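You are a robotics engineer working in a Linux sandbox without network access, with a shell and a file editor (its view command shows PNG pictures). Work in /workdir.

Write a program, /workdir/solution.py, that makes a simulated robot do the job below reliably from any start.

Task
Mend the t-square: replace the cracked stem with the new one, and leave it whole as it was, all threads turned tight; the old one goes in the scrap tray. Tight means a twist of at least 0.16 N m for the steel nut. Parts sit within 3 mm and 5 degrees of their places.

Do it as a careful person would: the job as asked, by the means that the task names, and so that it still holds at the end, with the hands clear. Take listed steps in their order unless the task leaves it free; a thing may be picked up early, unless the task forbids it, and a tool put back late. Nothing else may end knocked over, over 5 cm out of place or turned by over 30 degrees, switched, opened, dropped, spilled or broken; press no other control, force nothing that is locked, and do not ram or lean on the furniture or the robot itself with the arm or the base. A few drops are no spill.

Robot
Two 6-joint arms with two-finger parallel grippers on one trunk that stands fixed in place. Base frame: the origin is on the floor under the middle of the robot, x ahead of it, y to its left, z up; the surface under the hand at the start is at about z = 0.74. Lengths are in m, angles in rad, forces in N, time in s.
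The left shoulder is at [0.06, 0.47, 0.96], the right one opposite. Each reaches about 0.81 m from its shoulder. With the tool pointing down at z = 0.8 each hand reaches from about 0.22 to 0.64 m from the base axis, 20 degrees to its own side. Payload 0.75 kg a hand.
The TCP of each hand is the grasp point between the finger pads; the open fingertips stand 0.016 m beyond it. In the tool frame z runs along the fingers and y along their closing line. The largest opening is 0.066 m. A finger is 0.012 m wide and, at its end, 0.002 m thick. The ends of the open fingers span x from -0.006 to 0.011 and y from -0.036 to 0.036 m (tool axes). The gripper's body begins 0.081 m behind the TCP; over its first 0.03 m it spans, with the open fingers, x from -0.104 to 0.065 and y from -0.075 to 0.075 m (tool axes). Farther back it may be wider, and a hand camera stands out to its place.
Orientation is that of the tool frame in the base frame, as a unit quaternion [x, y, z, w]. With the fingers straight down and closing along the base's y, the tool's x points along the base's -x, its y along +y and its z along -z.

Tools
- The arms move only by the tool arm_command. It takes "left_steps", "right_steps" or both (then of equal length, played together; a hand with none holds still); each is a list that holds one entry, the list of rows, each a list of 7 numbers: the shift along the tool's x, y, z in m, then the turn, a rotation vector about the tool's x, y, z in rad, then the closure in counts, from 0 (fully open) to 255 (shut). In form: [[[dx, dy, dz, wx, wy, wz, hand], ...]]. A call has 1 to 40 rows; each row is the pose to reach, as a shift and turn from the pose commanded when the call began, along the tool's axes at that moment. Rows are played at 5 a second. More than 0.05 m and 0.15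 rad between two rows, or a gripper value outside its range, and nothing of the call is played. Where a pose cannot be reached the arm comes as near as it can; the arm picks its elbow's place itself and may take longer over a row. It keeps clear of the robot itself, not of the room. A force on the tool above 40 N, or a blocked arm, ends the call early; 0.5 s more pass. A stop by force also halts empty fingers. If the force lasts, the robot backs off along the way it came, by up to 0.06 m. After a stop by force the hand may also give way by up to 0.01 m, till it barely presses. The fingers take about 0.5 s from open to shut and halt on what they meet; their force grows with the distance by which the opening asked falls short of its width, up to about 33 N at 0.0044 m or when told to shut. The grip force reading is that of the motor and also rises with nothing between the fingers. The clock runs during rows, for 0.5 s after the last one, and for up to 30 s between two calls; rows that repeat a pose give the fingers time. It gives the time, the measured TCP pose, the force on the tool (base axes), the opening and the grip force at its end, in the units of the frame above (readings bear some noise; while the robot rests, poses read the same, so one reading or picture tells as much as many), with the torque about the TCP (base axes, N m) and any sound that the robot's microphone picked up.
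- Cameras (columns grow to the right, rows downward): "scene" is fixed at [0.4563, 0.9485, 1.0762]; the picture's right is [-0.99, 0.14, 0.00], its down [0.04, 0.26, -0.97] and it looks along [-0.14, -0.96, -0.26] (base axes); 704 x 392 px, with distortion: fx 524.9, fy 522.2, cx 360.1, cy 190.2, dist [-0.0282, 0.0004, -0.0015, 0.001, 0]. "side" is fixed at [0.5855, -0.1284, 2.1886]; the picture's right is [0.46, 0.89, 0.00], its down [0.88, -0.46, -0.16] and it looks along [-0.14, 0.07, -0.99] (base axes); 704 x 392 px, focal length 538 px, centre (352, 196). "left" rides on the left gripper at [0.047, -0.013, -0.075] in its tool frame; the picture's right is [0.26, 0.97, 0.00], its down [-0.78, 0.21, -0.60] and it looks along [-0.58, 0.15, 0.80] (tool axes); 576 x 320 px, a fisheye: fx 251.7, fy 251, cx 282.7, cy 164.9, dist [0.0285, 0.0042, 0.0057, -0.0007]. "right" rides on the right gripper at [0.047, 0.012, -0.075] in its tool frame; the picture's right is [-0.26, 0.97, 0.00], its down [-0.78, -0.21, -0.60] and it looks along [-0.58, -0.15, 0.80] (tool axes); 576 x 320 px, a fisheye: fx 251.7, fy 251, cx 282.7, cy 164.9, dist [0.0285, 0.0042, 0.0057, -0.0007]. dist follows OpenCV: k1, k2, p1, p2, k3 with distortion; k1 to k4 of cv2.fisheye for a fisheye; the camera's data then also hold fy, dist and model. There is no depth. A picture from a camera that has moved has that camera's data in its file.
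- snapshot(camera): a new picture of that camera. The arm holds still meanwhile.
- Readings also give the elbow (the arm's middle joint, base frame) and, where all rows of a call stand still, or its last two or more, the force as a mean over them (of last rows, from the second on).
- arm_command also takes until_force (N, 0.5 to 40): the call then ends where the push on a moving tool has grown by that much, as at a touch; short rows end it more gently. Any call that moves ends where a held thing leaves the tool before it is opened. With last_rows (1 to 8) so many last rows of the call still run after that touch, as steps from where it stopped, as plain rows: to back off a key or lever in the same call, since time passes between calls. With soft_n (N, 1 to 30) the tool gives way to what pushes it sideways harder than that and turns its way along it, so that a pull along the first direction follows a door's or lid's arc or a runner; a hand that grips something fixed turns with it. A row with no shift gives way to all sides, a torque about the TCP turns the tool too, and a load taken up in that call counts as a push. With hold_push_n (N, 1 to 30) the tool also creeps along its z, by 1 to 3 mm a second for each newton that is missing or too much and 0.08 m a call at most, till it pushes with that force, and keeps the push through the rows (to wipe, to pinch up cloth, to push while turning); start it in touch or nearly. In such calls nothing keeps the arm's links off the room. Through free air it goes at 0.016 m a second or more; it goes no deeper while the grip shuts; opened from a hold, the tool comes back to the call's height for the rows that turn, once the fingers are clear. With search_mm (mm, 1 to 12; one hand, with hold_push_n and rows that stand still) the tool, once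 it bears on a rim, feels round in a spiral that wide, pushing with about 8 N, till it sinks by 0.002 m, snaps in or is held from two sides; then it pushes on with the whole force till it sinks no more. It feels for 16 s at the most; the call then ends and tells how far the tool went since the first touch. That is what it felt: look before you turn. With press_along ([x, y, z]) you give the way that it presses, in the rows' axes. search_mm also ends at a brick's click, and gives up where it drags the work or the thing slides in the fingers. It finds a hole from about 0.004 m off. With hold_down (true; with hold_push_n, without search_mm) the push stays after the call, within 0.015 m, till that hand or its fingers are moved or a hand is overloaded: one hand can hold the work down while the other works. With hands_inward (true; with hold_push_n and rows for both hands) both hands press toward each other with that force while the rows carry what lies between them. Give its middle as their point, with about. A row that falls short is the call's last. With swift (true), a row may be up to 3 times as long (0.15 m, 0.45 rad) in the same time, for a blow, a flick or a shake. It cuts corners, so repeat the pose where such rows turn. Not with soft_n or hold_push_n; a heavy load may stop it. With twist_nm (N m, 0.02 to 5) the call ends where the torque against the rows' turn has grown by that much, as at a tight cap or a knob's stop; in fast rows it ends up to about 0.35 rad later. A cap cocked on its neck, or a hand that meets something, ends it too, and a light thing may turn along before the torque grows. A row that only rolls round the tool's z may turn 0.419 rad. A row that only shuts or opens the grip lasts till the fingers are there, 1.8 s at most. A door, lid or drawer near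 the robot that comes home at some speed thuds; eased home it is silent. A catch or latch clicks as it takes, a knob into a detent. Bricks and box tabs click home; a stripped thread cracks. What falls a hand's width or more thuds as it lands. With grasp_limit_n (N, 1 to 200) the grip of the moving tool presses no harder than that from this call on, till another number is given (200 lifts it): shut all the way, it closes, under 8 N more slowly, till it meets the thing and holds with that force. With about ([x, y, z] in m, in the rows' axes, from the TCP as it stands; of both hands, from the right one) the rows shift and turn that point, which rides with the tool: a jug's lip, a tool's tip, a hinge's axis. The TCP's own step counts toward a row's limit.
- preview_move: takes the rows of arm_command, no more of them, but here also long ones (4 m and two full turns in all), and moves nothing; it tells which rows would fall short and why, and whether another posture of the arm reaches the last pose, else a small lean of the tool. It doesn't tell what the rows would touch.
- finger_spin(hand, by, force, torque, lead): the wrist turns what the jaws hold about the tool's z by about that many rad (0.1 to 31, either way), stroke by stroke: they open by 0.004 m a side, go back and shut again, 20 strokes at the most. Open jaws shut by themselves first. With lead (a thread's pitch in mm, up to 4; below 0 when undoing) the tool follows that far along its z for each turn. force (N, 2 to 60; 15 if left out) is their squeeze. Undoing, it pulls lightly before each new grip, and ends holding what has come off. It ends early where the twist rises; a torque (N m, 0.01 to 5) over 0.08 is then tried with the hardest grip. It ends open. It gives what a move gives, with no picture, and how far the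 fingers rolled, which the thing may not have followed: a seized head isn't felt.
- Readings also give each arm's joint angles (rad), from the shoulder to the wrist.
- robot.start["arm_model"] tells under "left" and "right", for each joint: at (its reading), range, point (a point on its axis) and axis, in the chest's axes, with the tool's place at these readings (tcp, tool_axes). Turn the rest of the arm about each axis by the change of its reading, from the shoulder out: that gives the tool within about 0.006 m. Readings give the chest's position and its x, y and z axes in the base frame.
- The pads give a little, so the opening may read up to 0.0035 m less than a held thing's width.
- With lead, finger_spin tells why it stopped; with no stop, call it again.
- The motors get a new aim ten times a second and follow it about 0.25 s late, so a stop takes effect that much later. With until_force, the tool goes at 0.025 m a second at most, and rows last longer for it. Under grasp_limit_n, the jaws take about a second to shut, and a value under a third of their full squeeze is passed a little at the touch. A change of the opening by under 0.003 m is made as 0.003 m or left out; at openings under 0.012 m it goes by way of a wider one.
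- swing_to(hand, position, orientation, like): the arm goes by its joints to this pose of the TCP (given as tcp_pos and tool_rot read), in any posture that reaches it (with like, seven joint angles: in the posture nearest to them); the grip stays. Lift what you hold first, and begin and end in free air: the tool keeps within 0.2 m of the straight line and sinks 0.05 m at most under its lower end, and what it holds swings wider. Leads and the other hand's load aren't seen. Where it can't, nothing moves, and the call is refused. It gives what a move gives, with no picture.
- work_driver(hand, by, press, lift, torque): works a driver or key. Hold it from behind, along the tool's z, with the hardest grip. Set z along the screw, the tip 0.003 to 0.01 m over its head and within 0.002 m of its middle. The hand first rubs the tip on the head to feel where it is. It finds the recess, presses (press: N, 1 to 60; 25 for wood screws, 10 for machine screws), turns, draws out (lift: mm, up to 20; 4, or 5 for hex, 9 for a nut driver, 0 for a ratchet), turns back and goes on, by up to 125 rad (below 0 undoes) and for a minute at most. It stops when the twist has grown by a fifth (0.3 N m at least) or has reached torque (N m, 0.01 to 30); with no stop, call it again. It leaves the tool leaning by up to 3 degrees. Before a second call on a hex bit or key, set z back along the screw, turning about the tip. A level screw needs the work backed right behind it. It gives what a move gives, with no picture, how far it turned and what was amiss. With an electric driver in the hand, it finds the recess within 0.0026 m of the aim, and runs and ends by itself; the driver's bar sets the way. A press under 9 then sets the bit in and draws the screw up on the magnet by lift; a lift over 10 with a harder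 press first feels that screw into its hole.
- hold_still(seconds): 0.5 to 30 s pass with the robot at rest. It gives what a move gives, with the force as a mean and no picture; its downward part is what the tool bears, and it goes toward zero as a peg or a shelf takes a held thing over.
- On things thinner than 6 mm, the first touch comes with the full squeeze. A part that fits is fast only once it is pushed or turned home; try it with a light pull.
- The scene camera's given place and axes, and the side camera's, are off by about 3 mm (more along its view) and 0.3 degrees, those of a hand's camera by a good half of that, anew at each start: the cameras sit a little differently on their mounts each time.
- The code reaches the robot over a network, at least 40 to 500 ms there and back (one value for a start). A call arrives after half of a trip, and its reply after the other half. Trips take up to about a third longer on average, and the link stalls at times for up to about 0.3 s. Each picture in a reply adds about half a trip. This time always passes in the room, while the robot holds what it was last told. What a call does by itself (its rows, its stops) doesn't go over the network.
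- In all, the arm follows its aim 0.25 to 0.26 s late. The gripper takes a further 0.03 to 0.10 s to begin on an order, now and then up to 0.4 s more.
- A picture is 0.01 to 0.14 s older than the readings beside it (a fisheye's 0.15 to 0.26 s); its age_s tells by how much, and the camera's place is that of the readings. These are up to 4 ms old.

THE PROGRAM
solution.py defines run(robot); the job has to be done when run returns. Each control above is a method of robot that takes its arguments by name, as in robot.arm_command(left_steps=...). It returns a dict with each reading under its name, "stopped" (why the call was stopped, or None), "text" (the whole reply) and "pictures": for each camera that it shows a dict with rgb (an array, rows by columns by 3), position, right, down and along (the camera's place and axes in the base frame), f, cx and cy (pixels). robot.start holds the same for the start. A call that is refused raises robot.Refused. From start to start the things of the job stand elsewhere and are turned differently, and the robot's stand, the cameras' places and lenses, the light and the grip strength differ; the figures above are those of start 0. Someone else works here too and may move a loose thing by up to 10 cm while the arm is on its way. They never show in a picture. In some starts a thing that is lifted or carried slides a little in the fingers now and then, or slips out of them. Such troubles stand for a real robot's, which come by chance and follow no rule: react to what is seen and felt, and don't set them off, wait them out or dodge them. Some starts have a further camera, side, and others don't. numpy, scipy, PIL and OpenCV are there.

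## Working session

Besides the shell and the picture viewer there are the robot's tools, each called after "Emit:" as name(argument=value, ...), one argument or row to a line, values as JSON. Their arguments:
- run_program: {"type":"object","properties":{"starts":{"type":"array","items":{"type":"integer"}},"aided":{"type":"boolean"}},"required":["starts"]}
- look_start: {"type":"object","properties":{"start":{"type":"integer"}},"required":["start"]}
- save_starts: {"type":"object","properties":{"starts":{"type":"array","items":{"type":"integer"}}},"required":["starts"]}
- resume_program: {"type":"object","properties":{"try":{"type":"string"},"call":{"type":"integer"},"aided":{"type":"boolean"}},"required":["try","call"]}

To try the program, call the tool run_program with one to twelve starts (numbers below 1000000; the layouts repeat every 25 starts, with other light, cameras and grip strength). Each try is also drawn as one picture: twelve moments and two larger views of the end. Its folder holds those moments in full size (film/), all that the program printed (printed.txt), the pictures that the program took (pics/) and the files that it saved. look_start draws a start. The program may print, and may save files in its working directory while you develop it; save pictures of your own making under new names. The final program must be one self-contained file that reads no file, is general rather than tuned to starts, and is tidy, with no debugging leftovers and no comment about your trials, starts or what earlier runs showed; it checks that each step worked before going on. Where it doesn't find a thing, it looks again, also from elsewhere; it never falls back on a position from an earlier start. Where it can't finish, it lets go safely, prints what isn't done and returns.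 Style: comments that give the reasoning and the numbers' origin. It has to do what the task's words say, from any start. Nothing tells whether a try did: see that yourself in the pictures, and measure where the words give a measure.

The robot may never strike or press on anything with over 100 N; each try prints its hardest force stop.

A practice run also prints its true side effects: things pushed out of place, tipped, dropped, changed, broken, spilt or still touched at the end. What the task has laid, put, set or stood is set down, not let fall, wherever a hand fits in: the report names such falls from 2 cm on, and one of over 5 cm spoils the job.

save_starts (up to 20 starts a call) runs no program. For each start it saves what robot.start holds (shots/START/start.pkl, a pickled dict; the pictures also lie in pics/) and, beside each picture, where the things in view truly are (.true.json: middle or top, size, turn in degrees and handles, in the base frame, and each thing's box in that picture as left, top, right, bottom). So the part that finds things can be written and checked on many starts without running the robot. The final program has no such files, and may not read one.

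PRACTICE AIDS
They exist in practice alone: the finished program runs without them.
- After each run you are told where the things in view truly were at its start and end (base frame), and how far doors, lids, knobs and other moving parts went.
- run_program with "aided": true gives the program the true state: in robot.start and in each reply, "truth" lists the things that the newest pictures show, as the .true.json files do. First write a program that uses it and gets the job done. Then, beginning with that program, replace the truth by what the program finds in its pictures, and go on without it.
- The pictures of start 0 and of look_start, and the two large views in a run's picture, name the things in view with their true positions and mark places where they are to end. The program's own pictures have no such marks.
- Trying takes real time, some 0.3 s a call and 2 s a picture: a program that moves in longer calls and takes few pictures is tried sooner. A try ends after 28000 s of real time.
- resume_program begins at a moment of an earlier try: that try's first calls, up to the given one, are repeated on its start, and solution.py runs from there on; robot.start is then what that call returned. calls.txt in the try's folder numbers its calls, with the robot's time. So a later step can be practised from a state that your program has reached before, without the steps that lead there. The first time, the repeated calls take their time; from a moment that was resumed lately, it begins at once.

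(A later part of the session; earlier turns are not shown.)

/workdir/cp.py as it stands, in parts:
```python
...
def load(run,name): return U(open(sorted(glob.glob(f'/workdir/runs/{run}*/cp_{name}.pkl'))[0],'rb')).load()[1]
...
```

```bash
cd /workdir && cat parts/80*
```

```text
# ---------------------------------------------------------------- the job

class Job(Hands):
    THREAD = 6 * MM  # a nut rises this far before it is free, 1 mm a turn
    NUT_GRIP = TIP + 4.5 * MM  # height of the TCP over a nut: the pads cover its knurled ring
    TRIES = 6

    def __init__(self, robot):
        super().__init__(robot)
        self.slid = pose()  # how far the jig has been drawn from where it stood

    # ---- getting ready

    def survey(self):
        """Finds jig, tray and board, and where the mat is bare."""
        for arm in (self.right, self.left):
            arm.go(pose((0.34, np.sign(arm.chain.shoulder[1]) * 0.23, MAT + 0.28), downward(0)))
        for thing, y in ((self.jig, 0.05), (self.tray, 0.3), (self.board, -0.35)):
            if not thing.known:
                self.find(thing, (0.45, y))
        # Once both hands have seen the jig, each knows where the other is.
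        middle = apply(self.where(self.jig), (0.14, 0, 0))
        for point in ((middle[0] - 0.05, min(middle[1], -0.12)), (0.36, 0.35), (0.36, 0.1)):
            view = self.look_out(np.array([point]), 0.24)
            self.look(view, self.jig)
            self.chart(view)
        self.stand_by(self.right)

    def find_all(self):
        for item in self.things + self.parts:
            if not (item.known or item in self.parts and not item.lost):
                self.find(item)

    def in_reach(self, jig, spare):
        """Whether the left hand gets to both nuts upright, as it must to turn them."""
        places = [apply(jig, nut.home[:3, 3] + UP * up) for nut in self.nuts for up in (0.02, 0.05)]
        return all(self.left.reaches(pose(place, downward(0)), spare) for place in places)

    def bring_jig_near(self):
        """Draws the jig nearer if a nut is out of reach, by the least that will do."""
        jig = self.where(self.jig)
        if self.in_reach(jig, self.SPARE):
            return
        # Drawn sideways at its head, a plate turns about a point 0.7 of its length away.
        pivot = pose((0.21, 0, 0))
        moves = sorted(((a, x, y) for a in np.arange(-24, 25, 2) * DEG for x in np.arange(-0.1, 0.101, 0.01)
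                        for y in np.arange(-0.06, 0.061, 0.01)), key=lambda m: np.hypot(0.21 * m[0], 2 * np.hypot(*m[1:])))
        rim = Shape([box(-47, 327, -102, 102, 0, 1, "plate")]).points  # the plate and 12 mm around it
        for move in moves:
            at = lambda share: jig @ pivot @ flat_pose(share * move[1], share * move[2], 0, share * move[0]) @ inverse(pivot)
            if (self.in_reach(at(1), 3 * self.SPARE)
                    and not any(self.height_at(apply(at(share), rim))[1].any() for share in (0.5, 1))):
                return self.slide_jig(at(1))
        raise Setback("the nuts are out of reach")

    def slide_jig(self, goal):
        """Takes the jig by the two stop blocks at the near end of the head and slides it along the mat."""
        arm, jig = self.left, self.jig
        for part in self.held_by(arm):
            self.set_aside(arm, part)
        goal = inverse(self.where(jig)) @ goal
        grips = [pinch((0, side * 0.058, PLATE_TOP + 4 * MM), -side * np.pi / 2, lean * DEG, 1.5 * MM)
                 for lean in (0, 10, 20, 30) for side in (-1, 1)]
        grip = next((grip for grip in grips if all(arm.reaches(raised(self.where(jig) @ T @ grip, up), self.SPARE)
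                                                   for T in (pose(), goal) for up in (0, 0.07))), None)
        if grip is None:
            raise Setback("the setting jig is out of reach")
        self.travel(arm, raised(self.where(jig) @ grip, 0.035))
        arm.jaws(OPENING)
        for _ in range(2):
            self.check(arm, jig)
            arm.go(self.where(jig) @ grip, speed=0.04)
        arm.settle(self.where(jig) @ grip)
        arm.jaws(0)
        if abs(arm.opening - 0.053) > 0.003:  # the blocks' outer faces are 54 mm apart
            raise Setback("the fingers did not get hold of the setting jig")
        self.check(arm, jig)
        goal, beyond = self.where(jig) @ goal, np.zeros(6)
        for tries in range(5):
            before = self.where(jig)
            hold = inverse(before) @ arm.tool
            way = gap(arm.tool, goal @ hold)
            note("slide", way[:2] * 1e3, way[5] / DEG, arm.reply["left_force"], arm.reply["left_ft_torque"], tr("setting jig"))  # DEV
            if np.linalg.norm(way[:2]) < 2 * MM and abs(way[5]) < 1.5 * DEG:
                break
            # The drag holds the soft joints back, so what they fell short is added to the aim.
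            beyond += way * [1, 1, 0, 0, 0, 0.3] * (tries > 0)
            arm.go(shifted(goal @ hold, np.clip(beyond, -0.015, 0.015)), speed=0.025, free=False)
            self.map.move(jig, arm.tool @ inverse(hold))
            self.map.loosen(jig, 3 * MM, 2 * DEG)
            self.check(arm, jig)
            self.slid = self.where(jig) @ inverse(before) @ self.slid
        arm.jaws(OPENING)
        arm.rise(0.04, speed=0.06)
        self.map.loosen(jig, 1 * MM, 1 * DEG)
        self.check(arm, jig)

    def put_jig_back(self):
        if np.abs(self.slid - pose()).max() > 0:
            self.slide_jig(inverse(self.slid) @ self.where(self.jig))

    # ---- the nuts

    def nut_grips(self, nut):
        """Upright on its axis, the wrist turned as little as will do."""
        straight = self.left.bearing(self.where(nut)) - yaw_of(self.where(nut))
        return [pose(UP * self.NUT_GRIP, downward(straight + a * DEG)) for a in (0, 30, -30, 60, -60, 90)]

    def grip_on_stud(self, nut, start, inset=0.0):
        """Winds the open hand to `start` and takes a nut on its stud. Gives its rise over the seat.

        With `inset` the nut comes that much nearer to the pads' middle, off the wrist's axis.
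        """
        arm = self.left
        over = lambda: pose(self.where(nut)[:3, 3] + UP * self.NUT_GRIP, downward(heading(arm.tool))) @ pose((-inset, 0, 0))
        if np.linalg.norm((over() - arm.tool)[:3, 3]) > 0.008 or not arm.upright:
            self.travel(arm, raised(self.where(nut) @ self.nut_grips(nut)[0], 0.025))
        arm.jaws(NUT_WIDTH + 0.02)
        # As the wrist winds back, the fingertips sweep over the strip.
        clearance = arm.tool[2, 3] - TIP - MAT - NUT_SEAT
        if clearance < 4 * MM:
            arm.rise(6 * MM - clearance, speed=0.04)
        arm.wind(start)
        if (arm.tool - over())[2, 3] > 0.012:
            self.check(arm, self.jig)
            arm.go(raised(over(), 2 * MM), speed=0.04)
        nut.sure = False
        self.map.loosen(self.jig, 0.7 * MM, 0.3 * DEG)  # turning a nut may shift the jig a little
        if not self.see(self.check(arm, self.jig), nut, leeway((0.3, 0.3, 1), 0.3)):
            raise self.lose(nut)
        rise = float(np.clip((nut.place - nut.home)[2, 3], 0, self.THREAD))
        nut.place = raised(nut.home, rise)
        arm.settle(over())
        rep(arm, "grip", self.where(nut))  # DEV
        self.shut_on(arm, nut)
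        return rise

    def remove_nut(self, nut):
        arm, stroke = self.left, STROKE / (2 * np.pi) * MM
        for _ in range(14):
            if not nut.on_studs:
                break
            rise = self.grip_on_stud(nut, STROKE / 2)
            arm.roll(-STROKE)
            nut.place = raised(nut.home, min(rise + stroke, self.THREAD))
            # The turns count only as far as the pictures show that the nut has followed.
            nut.undone = min(nut.undone, rise + MM) + stroke
            note("undo", rise * 1e3, nut.undone * 1e3, tr("steel nut"))  # DEV
            if nut.undone > self.THREAD + 0.3 * MM:
                self.take_over(arm, nut, pose(UP * self.NUT_GRIP, downward(heading(arm.tool) - yaw_of(self.where(nut)))))
        else:
            raise Setback(f"the {nut.name} does not come off")
        self.take(arm, nut, self.nut_grips(nut))
        arm.wind(0)
        self.set_aside(arm, nut)

    def fit_nut(self, nut):
        arm = self.left
        if not nut.on_studs:
            self.take(arm, nut, self.nut_grips(nut))
            self.put_on(arm, nut, NUT_SEAT + self.THREAD)
        for _ in range(14):
            rise = self.grip_on_stud(nut, -STROKE / 2)
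            # The stop on twist comes late in fast rows, so the last turns are made at half speed.
            free = arm.roll(STROKE, rate=0.4 if rise > 1.8 * MM else 0.2, twist_nm=0.1)
            turned = arm.rolled + STROKE / 2
            rise -= turned / (2 * np.pi) * MM
            nut.place = raised(nut.home, max(rise, 0))
            rep(arm, "stroke to %.2f" % (rise * 1e3), self.where(self.jig)); note(tr("steel nut"))  # DEV
            if not free and rise > 2 * MM:
                arm.roll(-min(turned + 0.2, STROKE))  # it binds well above its seat: ease it back
            elif not free and self.tighten(nut):
                break
        else:
            raise Setback(f"the {nut.name} did not come tight")
        arm.jaws(NUT_WIDTH + 0.012)
        arm.rise(0.03, speed=0.08)
        self.confirm(nut, 1.5 * MM)

    def tighten(self, nut):
        """Turns a seated nut on in small steps; True if it took more than the 0.16 N m asked for.

        The reading holds about 0.04 N m of the wrist's own friction and 0.025 of noise, so the
        mean of two should reach 0.28. A weak gripper slips before that, with a peak each time the
        pads ride over one of the nut's twelve corners; then two fresh grips have to reach 0.21.
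        """
        arm, peaks = self.left, []
        for _ in range(4):
            self.grip_on_stud(nut, -0.3, inset=2 * MM)
            start, twists = arm.tool, [0.0]
            for _ in range(14):  # 0.2 rad to take up the give, and a twelfth of a turn
                arm.roll(0.05)
                twists.append(arm.reply[arm.side + "_ft_torque"][2])
                # Slipping pads also wander sideways, and would come off the nut in the end.
                if np.mean(twists[-2:]) > 0.28 or np.linalg.norm((arm.tool - start)[:2, 3]) > 2.5 * MM:
                    break
            peaks.append(np.convolve(twists, [0.5, 0.5]).max())
            note("tighten", twists, (arm.tool - start)[:2, 3] * 1e3, tr("steel nut"))  # DEV
            if peaks[-1] > 0.28 or sum(peak > 0.21 for peak in peaks) >= 2:
                return True
            if peaks[-1] < 0.14:  # it is not on its seat after all
                break
        return False

    def confirm(self, part, within):
        """Makes sure by a picture that a part sits down on its seat."""
        if not self.see(self.check(self.left, self.jig), part, leeway((0.5, 0.5, 2), (2, 1, 0.5))):
            raise self.lose(part)
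        note("confirm", part.name, (part.place - part.home)[:3, 3] * 1e3)  # DEV
        off = (part.place - part.home)[:3, 3]
        if max(np.linalg.norm(off[:2]), off[2]) > within:
            raise Setback(f"the {part.name} is not down on its seat")
        part.place, part.sure = part.home, True

    # ---- strip and stems

    def strip_grips(self):
        """Across the strip's middle, the tips 2.5 mm over its underside, the wrist least turned at the jig."""
        straight = self.left.bearing(self.where(self.jig)) - yaw_of(self.where(self.jig))
        facings = sorted((np.pi / 2, -np.pi / 2), key=lambda a: abs(wrap(a - straight)))
        return [pinch((0, 0, 2.5 * MM), a, lean * DEG, 0) for lean in (0, 12) for a in facings]

    def remove_strip(self):
        self.take(self.left, self.strip, self.strip_grips())
        self.set_aside(self.left, self.strip)

    def fit_strip(self):
        self.take(self.left, self.strip, self.strip_grips())
        self.put_on(self.left, self.strip, STRIP_SEAT)
        self.left.rise(0.035, speed=0.08)
        self.confirm(self.strip, 2.5 * MM)

    def head_grips(self):
        """Across the shank just behind the head, from where the camera sees both holes.

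        The tips go 2 mm past the underside, and the hand leans as far as it must to reach the seat.
        """
        grips = [pinch((49 * MM, 0, STEM_HEIGHT / 2), 0, lean * DEG, 5.5 * MM) for lean in (8, 13, 18, 23)]
        seat = self.where(self.jig) @ self.old.home
        return [grip for grip in grips[:-1] if self.left.reaches(raised(seat, 0.04) @ grip, 0.012)] + grips[-1:]

    def scrap_old_stem(self):
        arm, stem = self.left, self.old
        self.take(arm, stem, self.head_grips())
        # The tail points away from the robot, and the stem's middle goes to the tray's.
        way = 0 if np.cos(yaw_of(self.where(self.tray))) > 0 else np.pi
        at = lambda height: self.where(self.tray) @ flat_pose(0, 0, height, way) @ pose((-0.134, 0, 0)) @ inverse(stem.place)
        # The fingertips stand out below the stem, so it is let go 5 mm over the tray's floor.
        for height, speed in ((0.065, 0.15), (0.04, 0.08), (0.016, 0.05)):
            arm.go(at(height), speed=speed)
            self.see_held(self.check(arm, self.tray), stem)
        arm.go(at(0.009), speed=0.02)
        rep(arm, "in tray"); note(tr("cracked stem"))  # DEV
        self.release(arm, stem, self.tray, 4 * MM)
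        arm.rise(0.12, speed=0.1)
        self.see_lying(self.check(arm, self.tray), stem)
        if (np.abs(apply(stem.place, STEM.points)) > [0.182, 0.067, 0.02]).any():
            raise Setback("the cracked stem does not lie inside the scrap tray")

    def hand_over(self):
        """The right hand fetches the new stem by its tail and holds it out for the left."""
        left, right, stem = self.left, self.right, self.new
        grip = self.head_grips()[0]
        meeting = flat_pose(0.42, 0.15, MAT + 0.07, -np.pi / 2)  # both arms reach it with room to spare
        self.travel(left, pose((0, 0.08, 0.08)) @ meeting @ grip)
        left.jaws(OPENING)
        # Leaning back by 20 degrees, the hand keeps clear of the left one and sees the whole stem.
        self.take(right, stem, [pinch((along * MM, 0, STEM_HEIGHT / 2), np.pi, 20 * DEG, 5.5 * MM) for along in (252, 270, 212)])
        right.go(self.level(stem, np.r_[self.where(stem)[:2, 3], meeting[2, 3]]) @ inverse(stem.place), meeting @ inverse(stem.place))
        self.see_held(self.snap(right), stem)
        place = stem.place
        for height, shift, angle in ((0.05, 8, 3), (0.02, 2, 1), (0, 1, 1)):
            T = raised(self.where(stem) @ grip, height)
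            left.go(T, speed=0.08 if height else 0.04)
            if not self.see(self.snap(left), stem, leeway(shift, angle, (0.08, 0, 0))):
                stem.place = place
                raise Setback("the left hand does not see the new stem")
        left.settle(self.where(stem) @ grip)
        self.shut_on(left, stem)
        self.take_over(left, stem, grip)
        right.jaws(OPENING)
        right.rise(0.04, speed=0.15)
        self.stand_by(right)

    def fit_new_stem(self):
        arm, stem = self.left, self.new
        if stem.holder is self.right or stem.holder is not arm and self.choose(arm, stem, self.head_grips()) is None:
            self.hand_over()
        self.take(arm, stem, self.head_grips())
        self.put_on(arm, stem, STEM_SEAT)
        arm.rise(0.045, speed=0.08)
        self.confirm(stem, 2.5 * MM)

    # ---- the whole

    def steps(self):
        first, second = self.nuts
        return [("take off the first nut", lambda: self.remove_nut(first)),
                ("take off the second nut", lambda: self.remove_nut(second)),
                ("take off the clamp strip", self.remove_strip),
                ("lay the cracked stem in the scrap tray", self.scrap_old_stem),
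                ("fit the new stem", self.fit_new_stem),
                ("fit the clamp strip", self.fit_strip),
                ("screw the first nut tight", lambda: self.fit_nut(first)),
                ("screw the second nut tight", lambda: self.fit_nut(second))]

    def attempt(self, *actions):
        """Does some actions in a row, and all of them again after a setback. True once they are done."""
        for tries in range(self.TRIES):
            try:
                if tries:
                    self.recover()
                for action in actions:
                    action()
                return True
            except (Setback, self.robot.Refused) as setback:
                print(f"setback: {setback}")
                note("SETBACK", setback)  # DEV
        return False

    def let_go(self):
        """Sets down whatever is still held, and takes both hands away."""
        for arm in (self.left, self.right):
            for part in self.held_by(arm):
                rest = self.support(part, self.where(part))
                arm.rise(MAT + rest + 2 * MM - self.where(part)[2, 3], speed=0.04)
                self.release(arm, part, None, MAT + rest)
            self.stand_by(arm)
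            arm.jaws(OPENING)

    def work(self):
        undone = self.steps()
        resumed = hasattr(self, "step"); undone = undone[getattr(self, "step", 0):]  # DEV
        if resumed: self.survey = lambda: None  # DEV
        if self.attempt(self.survey):
            self.__dict__.pop("survey", None); self.step = 8 - len(undone); checkpoint(self, "s%d" % self.step)  # DEV
            while undone and self.attempt(self.find_all, self.bring_jig_near, undone[0][1]):
                undone.pop(0)
                self.step = 8 - len(undone); checkpoint(self, "s%d" % self.step)  # DEV
        missing = [name for name, _ in undone]
        if not self.attempt(self.let_go if undone else self.find_all, self.put_jig_back):
            missing.append("put the setting jig back")
        if not self.attempt(self.let_go):
            missing.append("take the hands away")
        print("not done: " + "; ".join(missing) if missing else "the t-square is mended")


def run(robot):
    Job(robot).work()
```

```bash
cd /workdir && ls runs | tail -15; cat show.py; cat raw.py; grep -v "^\[[0-9]*\] spot" runs/024_start105/notes.txt | awk -F'[][]' '$2>=228 && $2<=262' | cut -c1-220
```

```text
022_start51
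022_start56
022_start66
024_start100
024_start102
024_start103
024_start104
024_start105
024_start107
024_start108
024_start109
024_start110
024_start111
024_start112
024_start116
from dev import *
K=keeps(sys.argv[1]); s=float(sys.argv[2]); ns=[int(x) for x in sys.argv[3:]]
ns=[min(K,key=lambda k:abs(k-n)) for n in ns]
cv2.imwrite('v/a.png',tile([label(shown(K[n],s),n) for n in ns],3 if s<=1 else 2))
from dev import *
d=sorted(glob.glob(f'/workdir/runs/{sys.argv[1]}*'))[0]; s=float(sys.argv[2])
log=pickle.load(open(d+'/log.pkl','rb')); ns=[n for n,a,k,r in log if a=='snapshot']
pics=sorted(p for p in glob.glob(d+'/pics/*.png') if not p.split('/')[-1].startswith('000'))
ims=[]
for n in map(int,sys.argv[3:]):
    k=int(np.argmin(np.abs(np.array(ns)-n))); ims.append(label(cv2.resize(gam(cv2.imread(pics[k])[...,::-1],.7),None,fx=s,fy=s,interpolation=cv2.INTER_CUBIC),ns[k]))
cv2.imwrite('v/a.png',tile(ims,3 if s<=1 else 2))
[228] look setting jig 0.76 e0.65 93/122  [-0.13  0.16  0.01] [-0.   -0.01 -0.03] off [ 1.32  0.65 -1.17 -4.13  0.62 -0.14]
[228] see new stem 0.90 0.90 0.10 e0.72 260 [-0.01 -0.06  0.2 ] [0.08 0.22 0.01]
[228]    over studs [-0.48 -1.24 -3.87] [-0.06  0.53  0.13] [-2.8, 1.1, 0.6]
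[229] lowering t=390.5 tcp [51.1 -0.6 51.6] tilt [ 7.7 -0.9] j6 -0.97 w 0.0432 F [-1.2, 0.1, 1.5] Mz -0.02 g 21.2  
[230] lowering t=391.8 tcp [51.8 -0.1 45.4] tilt [ 7.8 -0.7] j6 -0.98 w 0.0432 F [-0.3, -0.2, 1.6] Mz -0.02 g 21.3  
[231] lowering t=393.0 tcp [51.4 -0.9 41.1] tilt [ 7.7 -1. ] j6 -0.98 w 0.0432 F [-2.4, 1.7, 3.6] Mz 0.02 g 21.1  
[232] lowering t=394.1 tcp [51.5 -0.8 41.1] tilt [ 7.8 -0.9] j6 -0.98 w 0.0432 F [-2.6, 2.3, 4.3] Mz -0.03 g 21.0  
[233] look setting jig 0.74 e0.59 95/130  [-0.97 -0.16 -0.16] [ 0.05 -0.01 -0.06] off [ 1.26  0.51 -0.85 -4.12  0.41 -0.29]
[233] see new stem 0.92 0.92 0.07 e0.79 259 [-0.04  0.02 -0.07] [-0.2  -0.14 -0.05]
[233]    over studs [  0.08  -0.89 -22.24] [-0.27  0.05 -0.29] [-2.6, 2.3, 4.3]
[236] look setting jig 0.72 e0.61 129/175  [ 1.32 -0.32  0.2 ] [-0.03  0.06 -0.01] off [ 1.4   0.64 -1.16 -4.18  0.63 -0.1 ]
[236] see new stem 0.92 0.92 0.07 e0.71 277 [ 1.51 -0.61  0.17] [ 0.85  0.07 -0.24]
[236] confirm new stem [ 1.51 -0.61  0.17]
[236] checkpoint s5
[240] look setting jig 0.55 e0.57 38/87  [-3.38  0.78 -1.58] [-0.19  0.09 -0.12] off [ 1.01  0.63 -0.73 -4.08  0.41 -0.6 ]
[240] see clamp strip 0.88 0.72 0.01 e0.87 89 [-1.44  1.46 -0.19] [-0.06 -0.01  0.22]
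[242] SURPRISE setting jig
[242] look setting jig 0.51 e0.52 32/67  [36.71  0.16 -0.99] [-0.06  0.29 -0.05] off [ 1.22  1.01 -1.24 -4.31  0.78 -0.76]
[242] see clamp strip 0.87 0.72 0.02 e0.86 88 [-0.13 -1.61 -0.73] [-0.01  0.01 -0.7 ]
[244] at clamp strip t=415.4 tcp [ 0.5  3.1 18.7] tilt [0.2 0.2] j6 2.40 w 0.0391 F [1.3, -1.6, 1.6] Mz 0.0 g 0.1  
[247] look setting jig 0.27 e0.30 48/193  [0. 0. 0.] [0. 0. 0.] off [ 1.22  1.01 -1.24 -4.31  0.78 -0.76]
[247] SETBACK the setting jig is not where it was
```

```bash
cd /workdir && python3 show.py 024_start105 1.5 240 242 247 236
```

```text
(no output)
```

View /workdir/v/a.png

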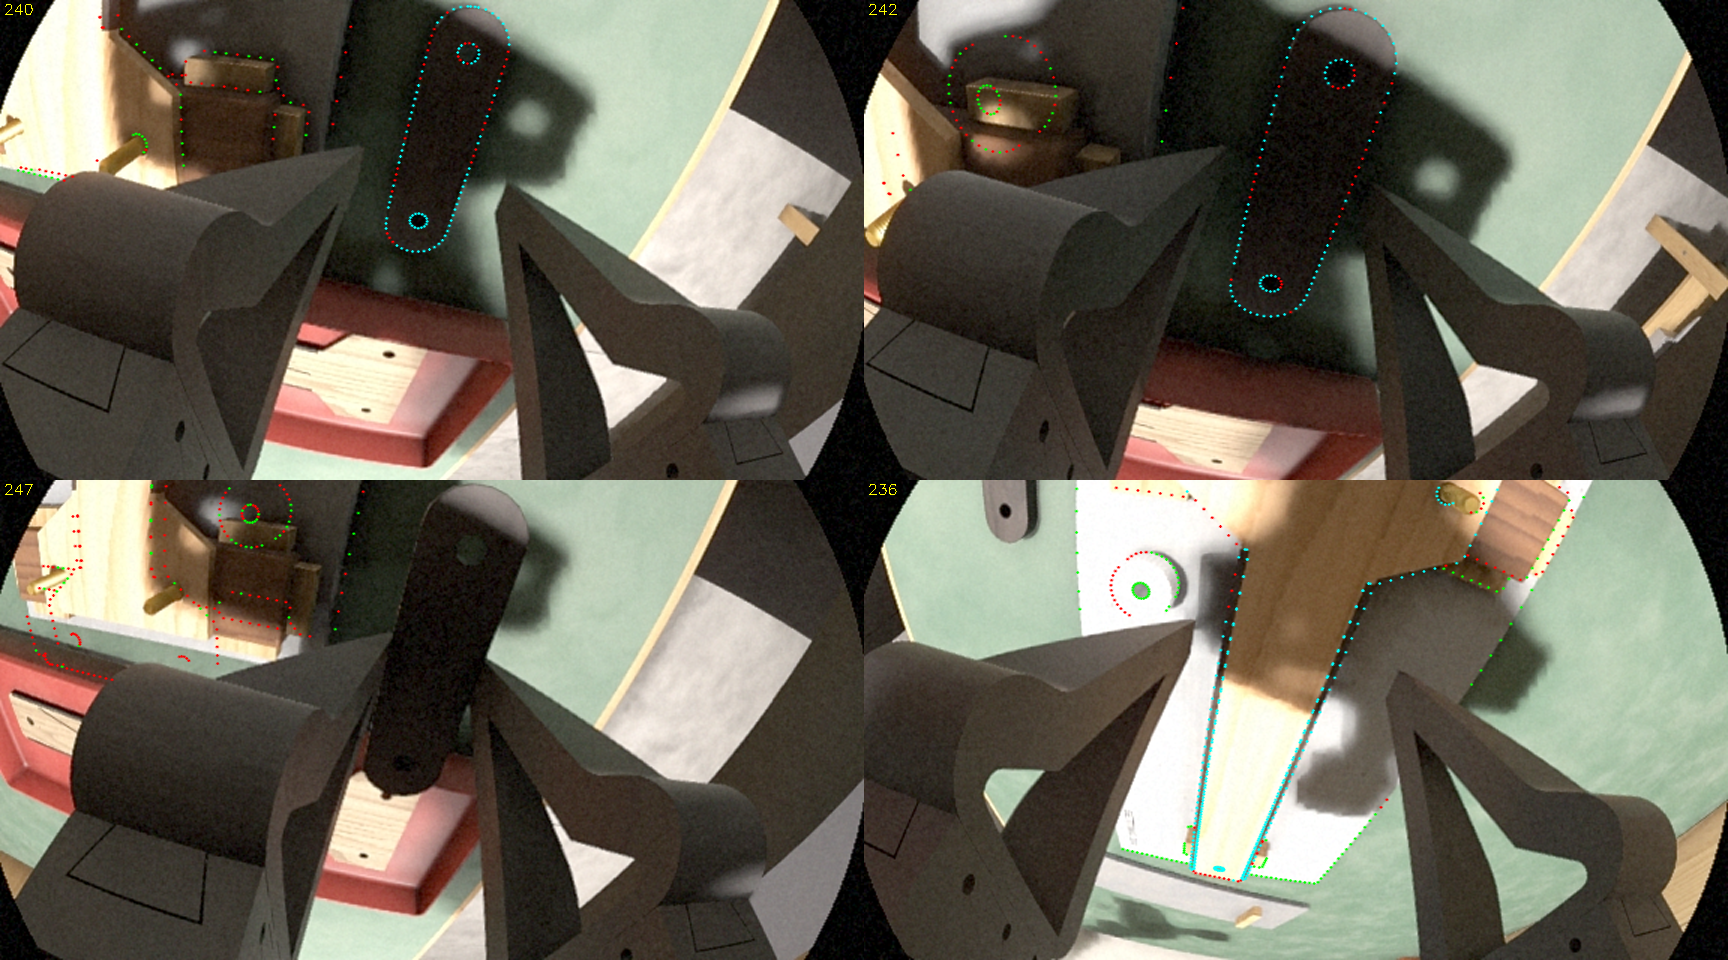

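```bash
cd /workdir && cat > slips.py <<'E'
import pickle,glob,numpy as np,sys
np.set_printoptions(precision=3,suppress=True,linewidth=200)
for d in sorted(glob.glob('runs/*')):
    try: log=pickle.load(open(d+'/log.pkl','rb'))
    except Exception: continue
    for i,(n,a,k,r) in enumerate(log):
        if r.get('stopped') and 'twist' not in str(r['stopped']) and (len(sys.argv)<2 or d>'runs/'+sys.argv[1]):
            side='left' if 'left_steps' in k else 'right'
            print(d,n,a,r['stopped'][:100])
            for m,b,kk,rr in log[max(0,i-3):i+3]:
                if 'time' in rr: print('    ',m,rr['time'],np.array(rr[side+'_tcp_pos']),rr[side+'_gripper_width'],rr[side+'_grasp_force'],len(kk.get(side+'_steps',[[]])[0]),[l[:80] for l in rr['text'].split('\n') if 'sound' in l or 'thud' in l], (rr.get('stopped') or '')[:30])
E
python3 slips.py 015
```

```text
Traceback (most recent call last):
  File "/workdir/slips.py", line 6, in <module>
    for i,(n,a,k,r) in enumerate(log):
          ^^^^^^^^^
ValueError: too many values to unpack (expected 4)
```

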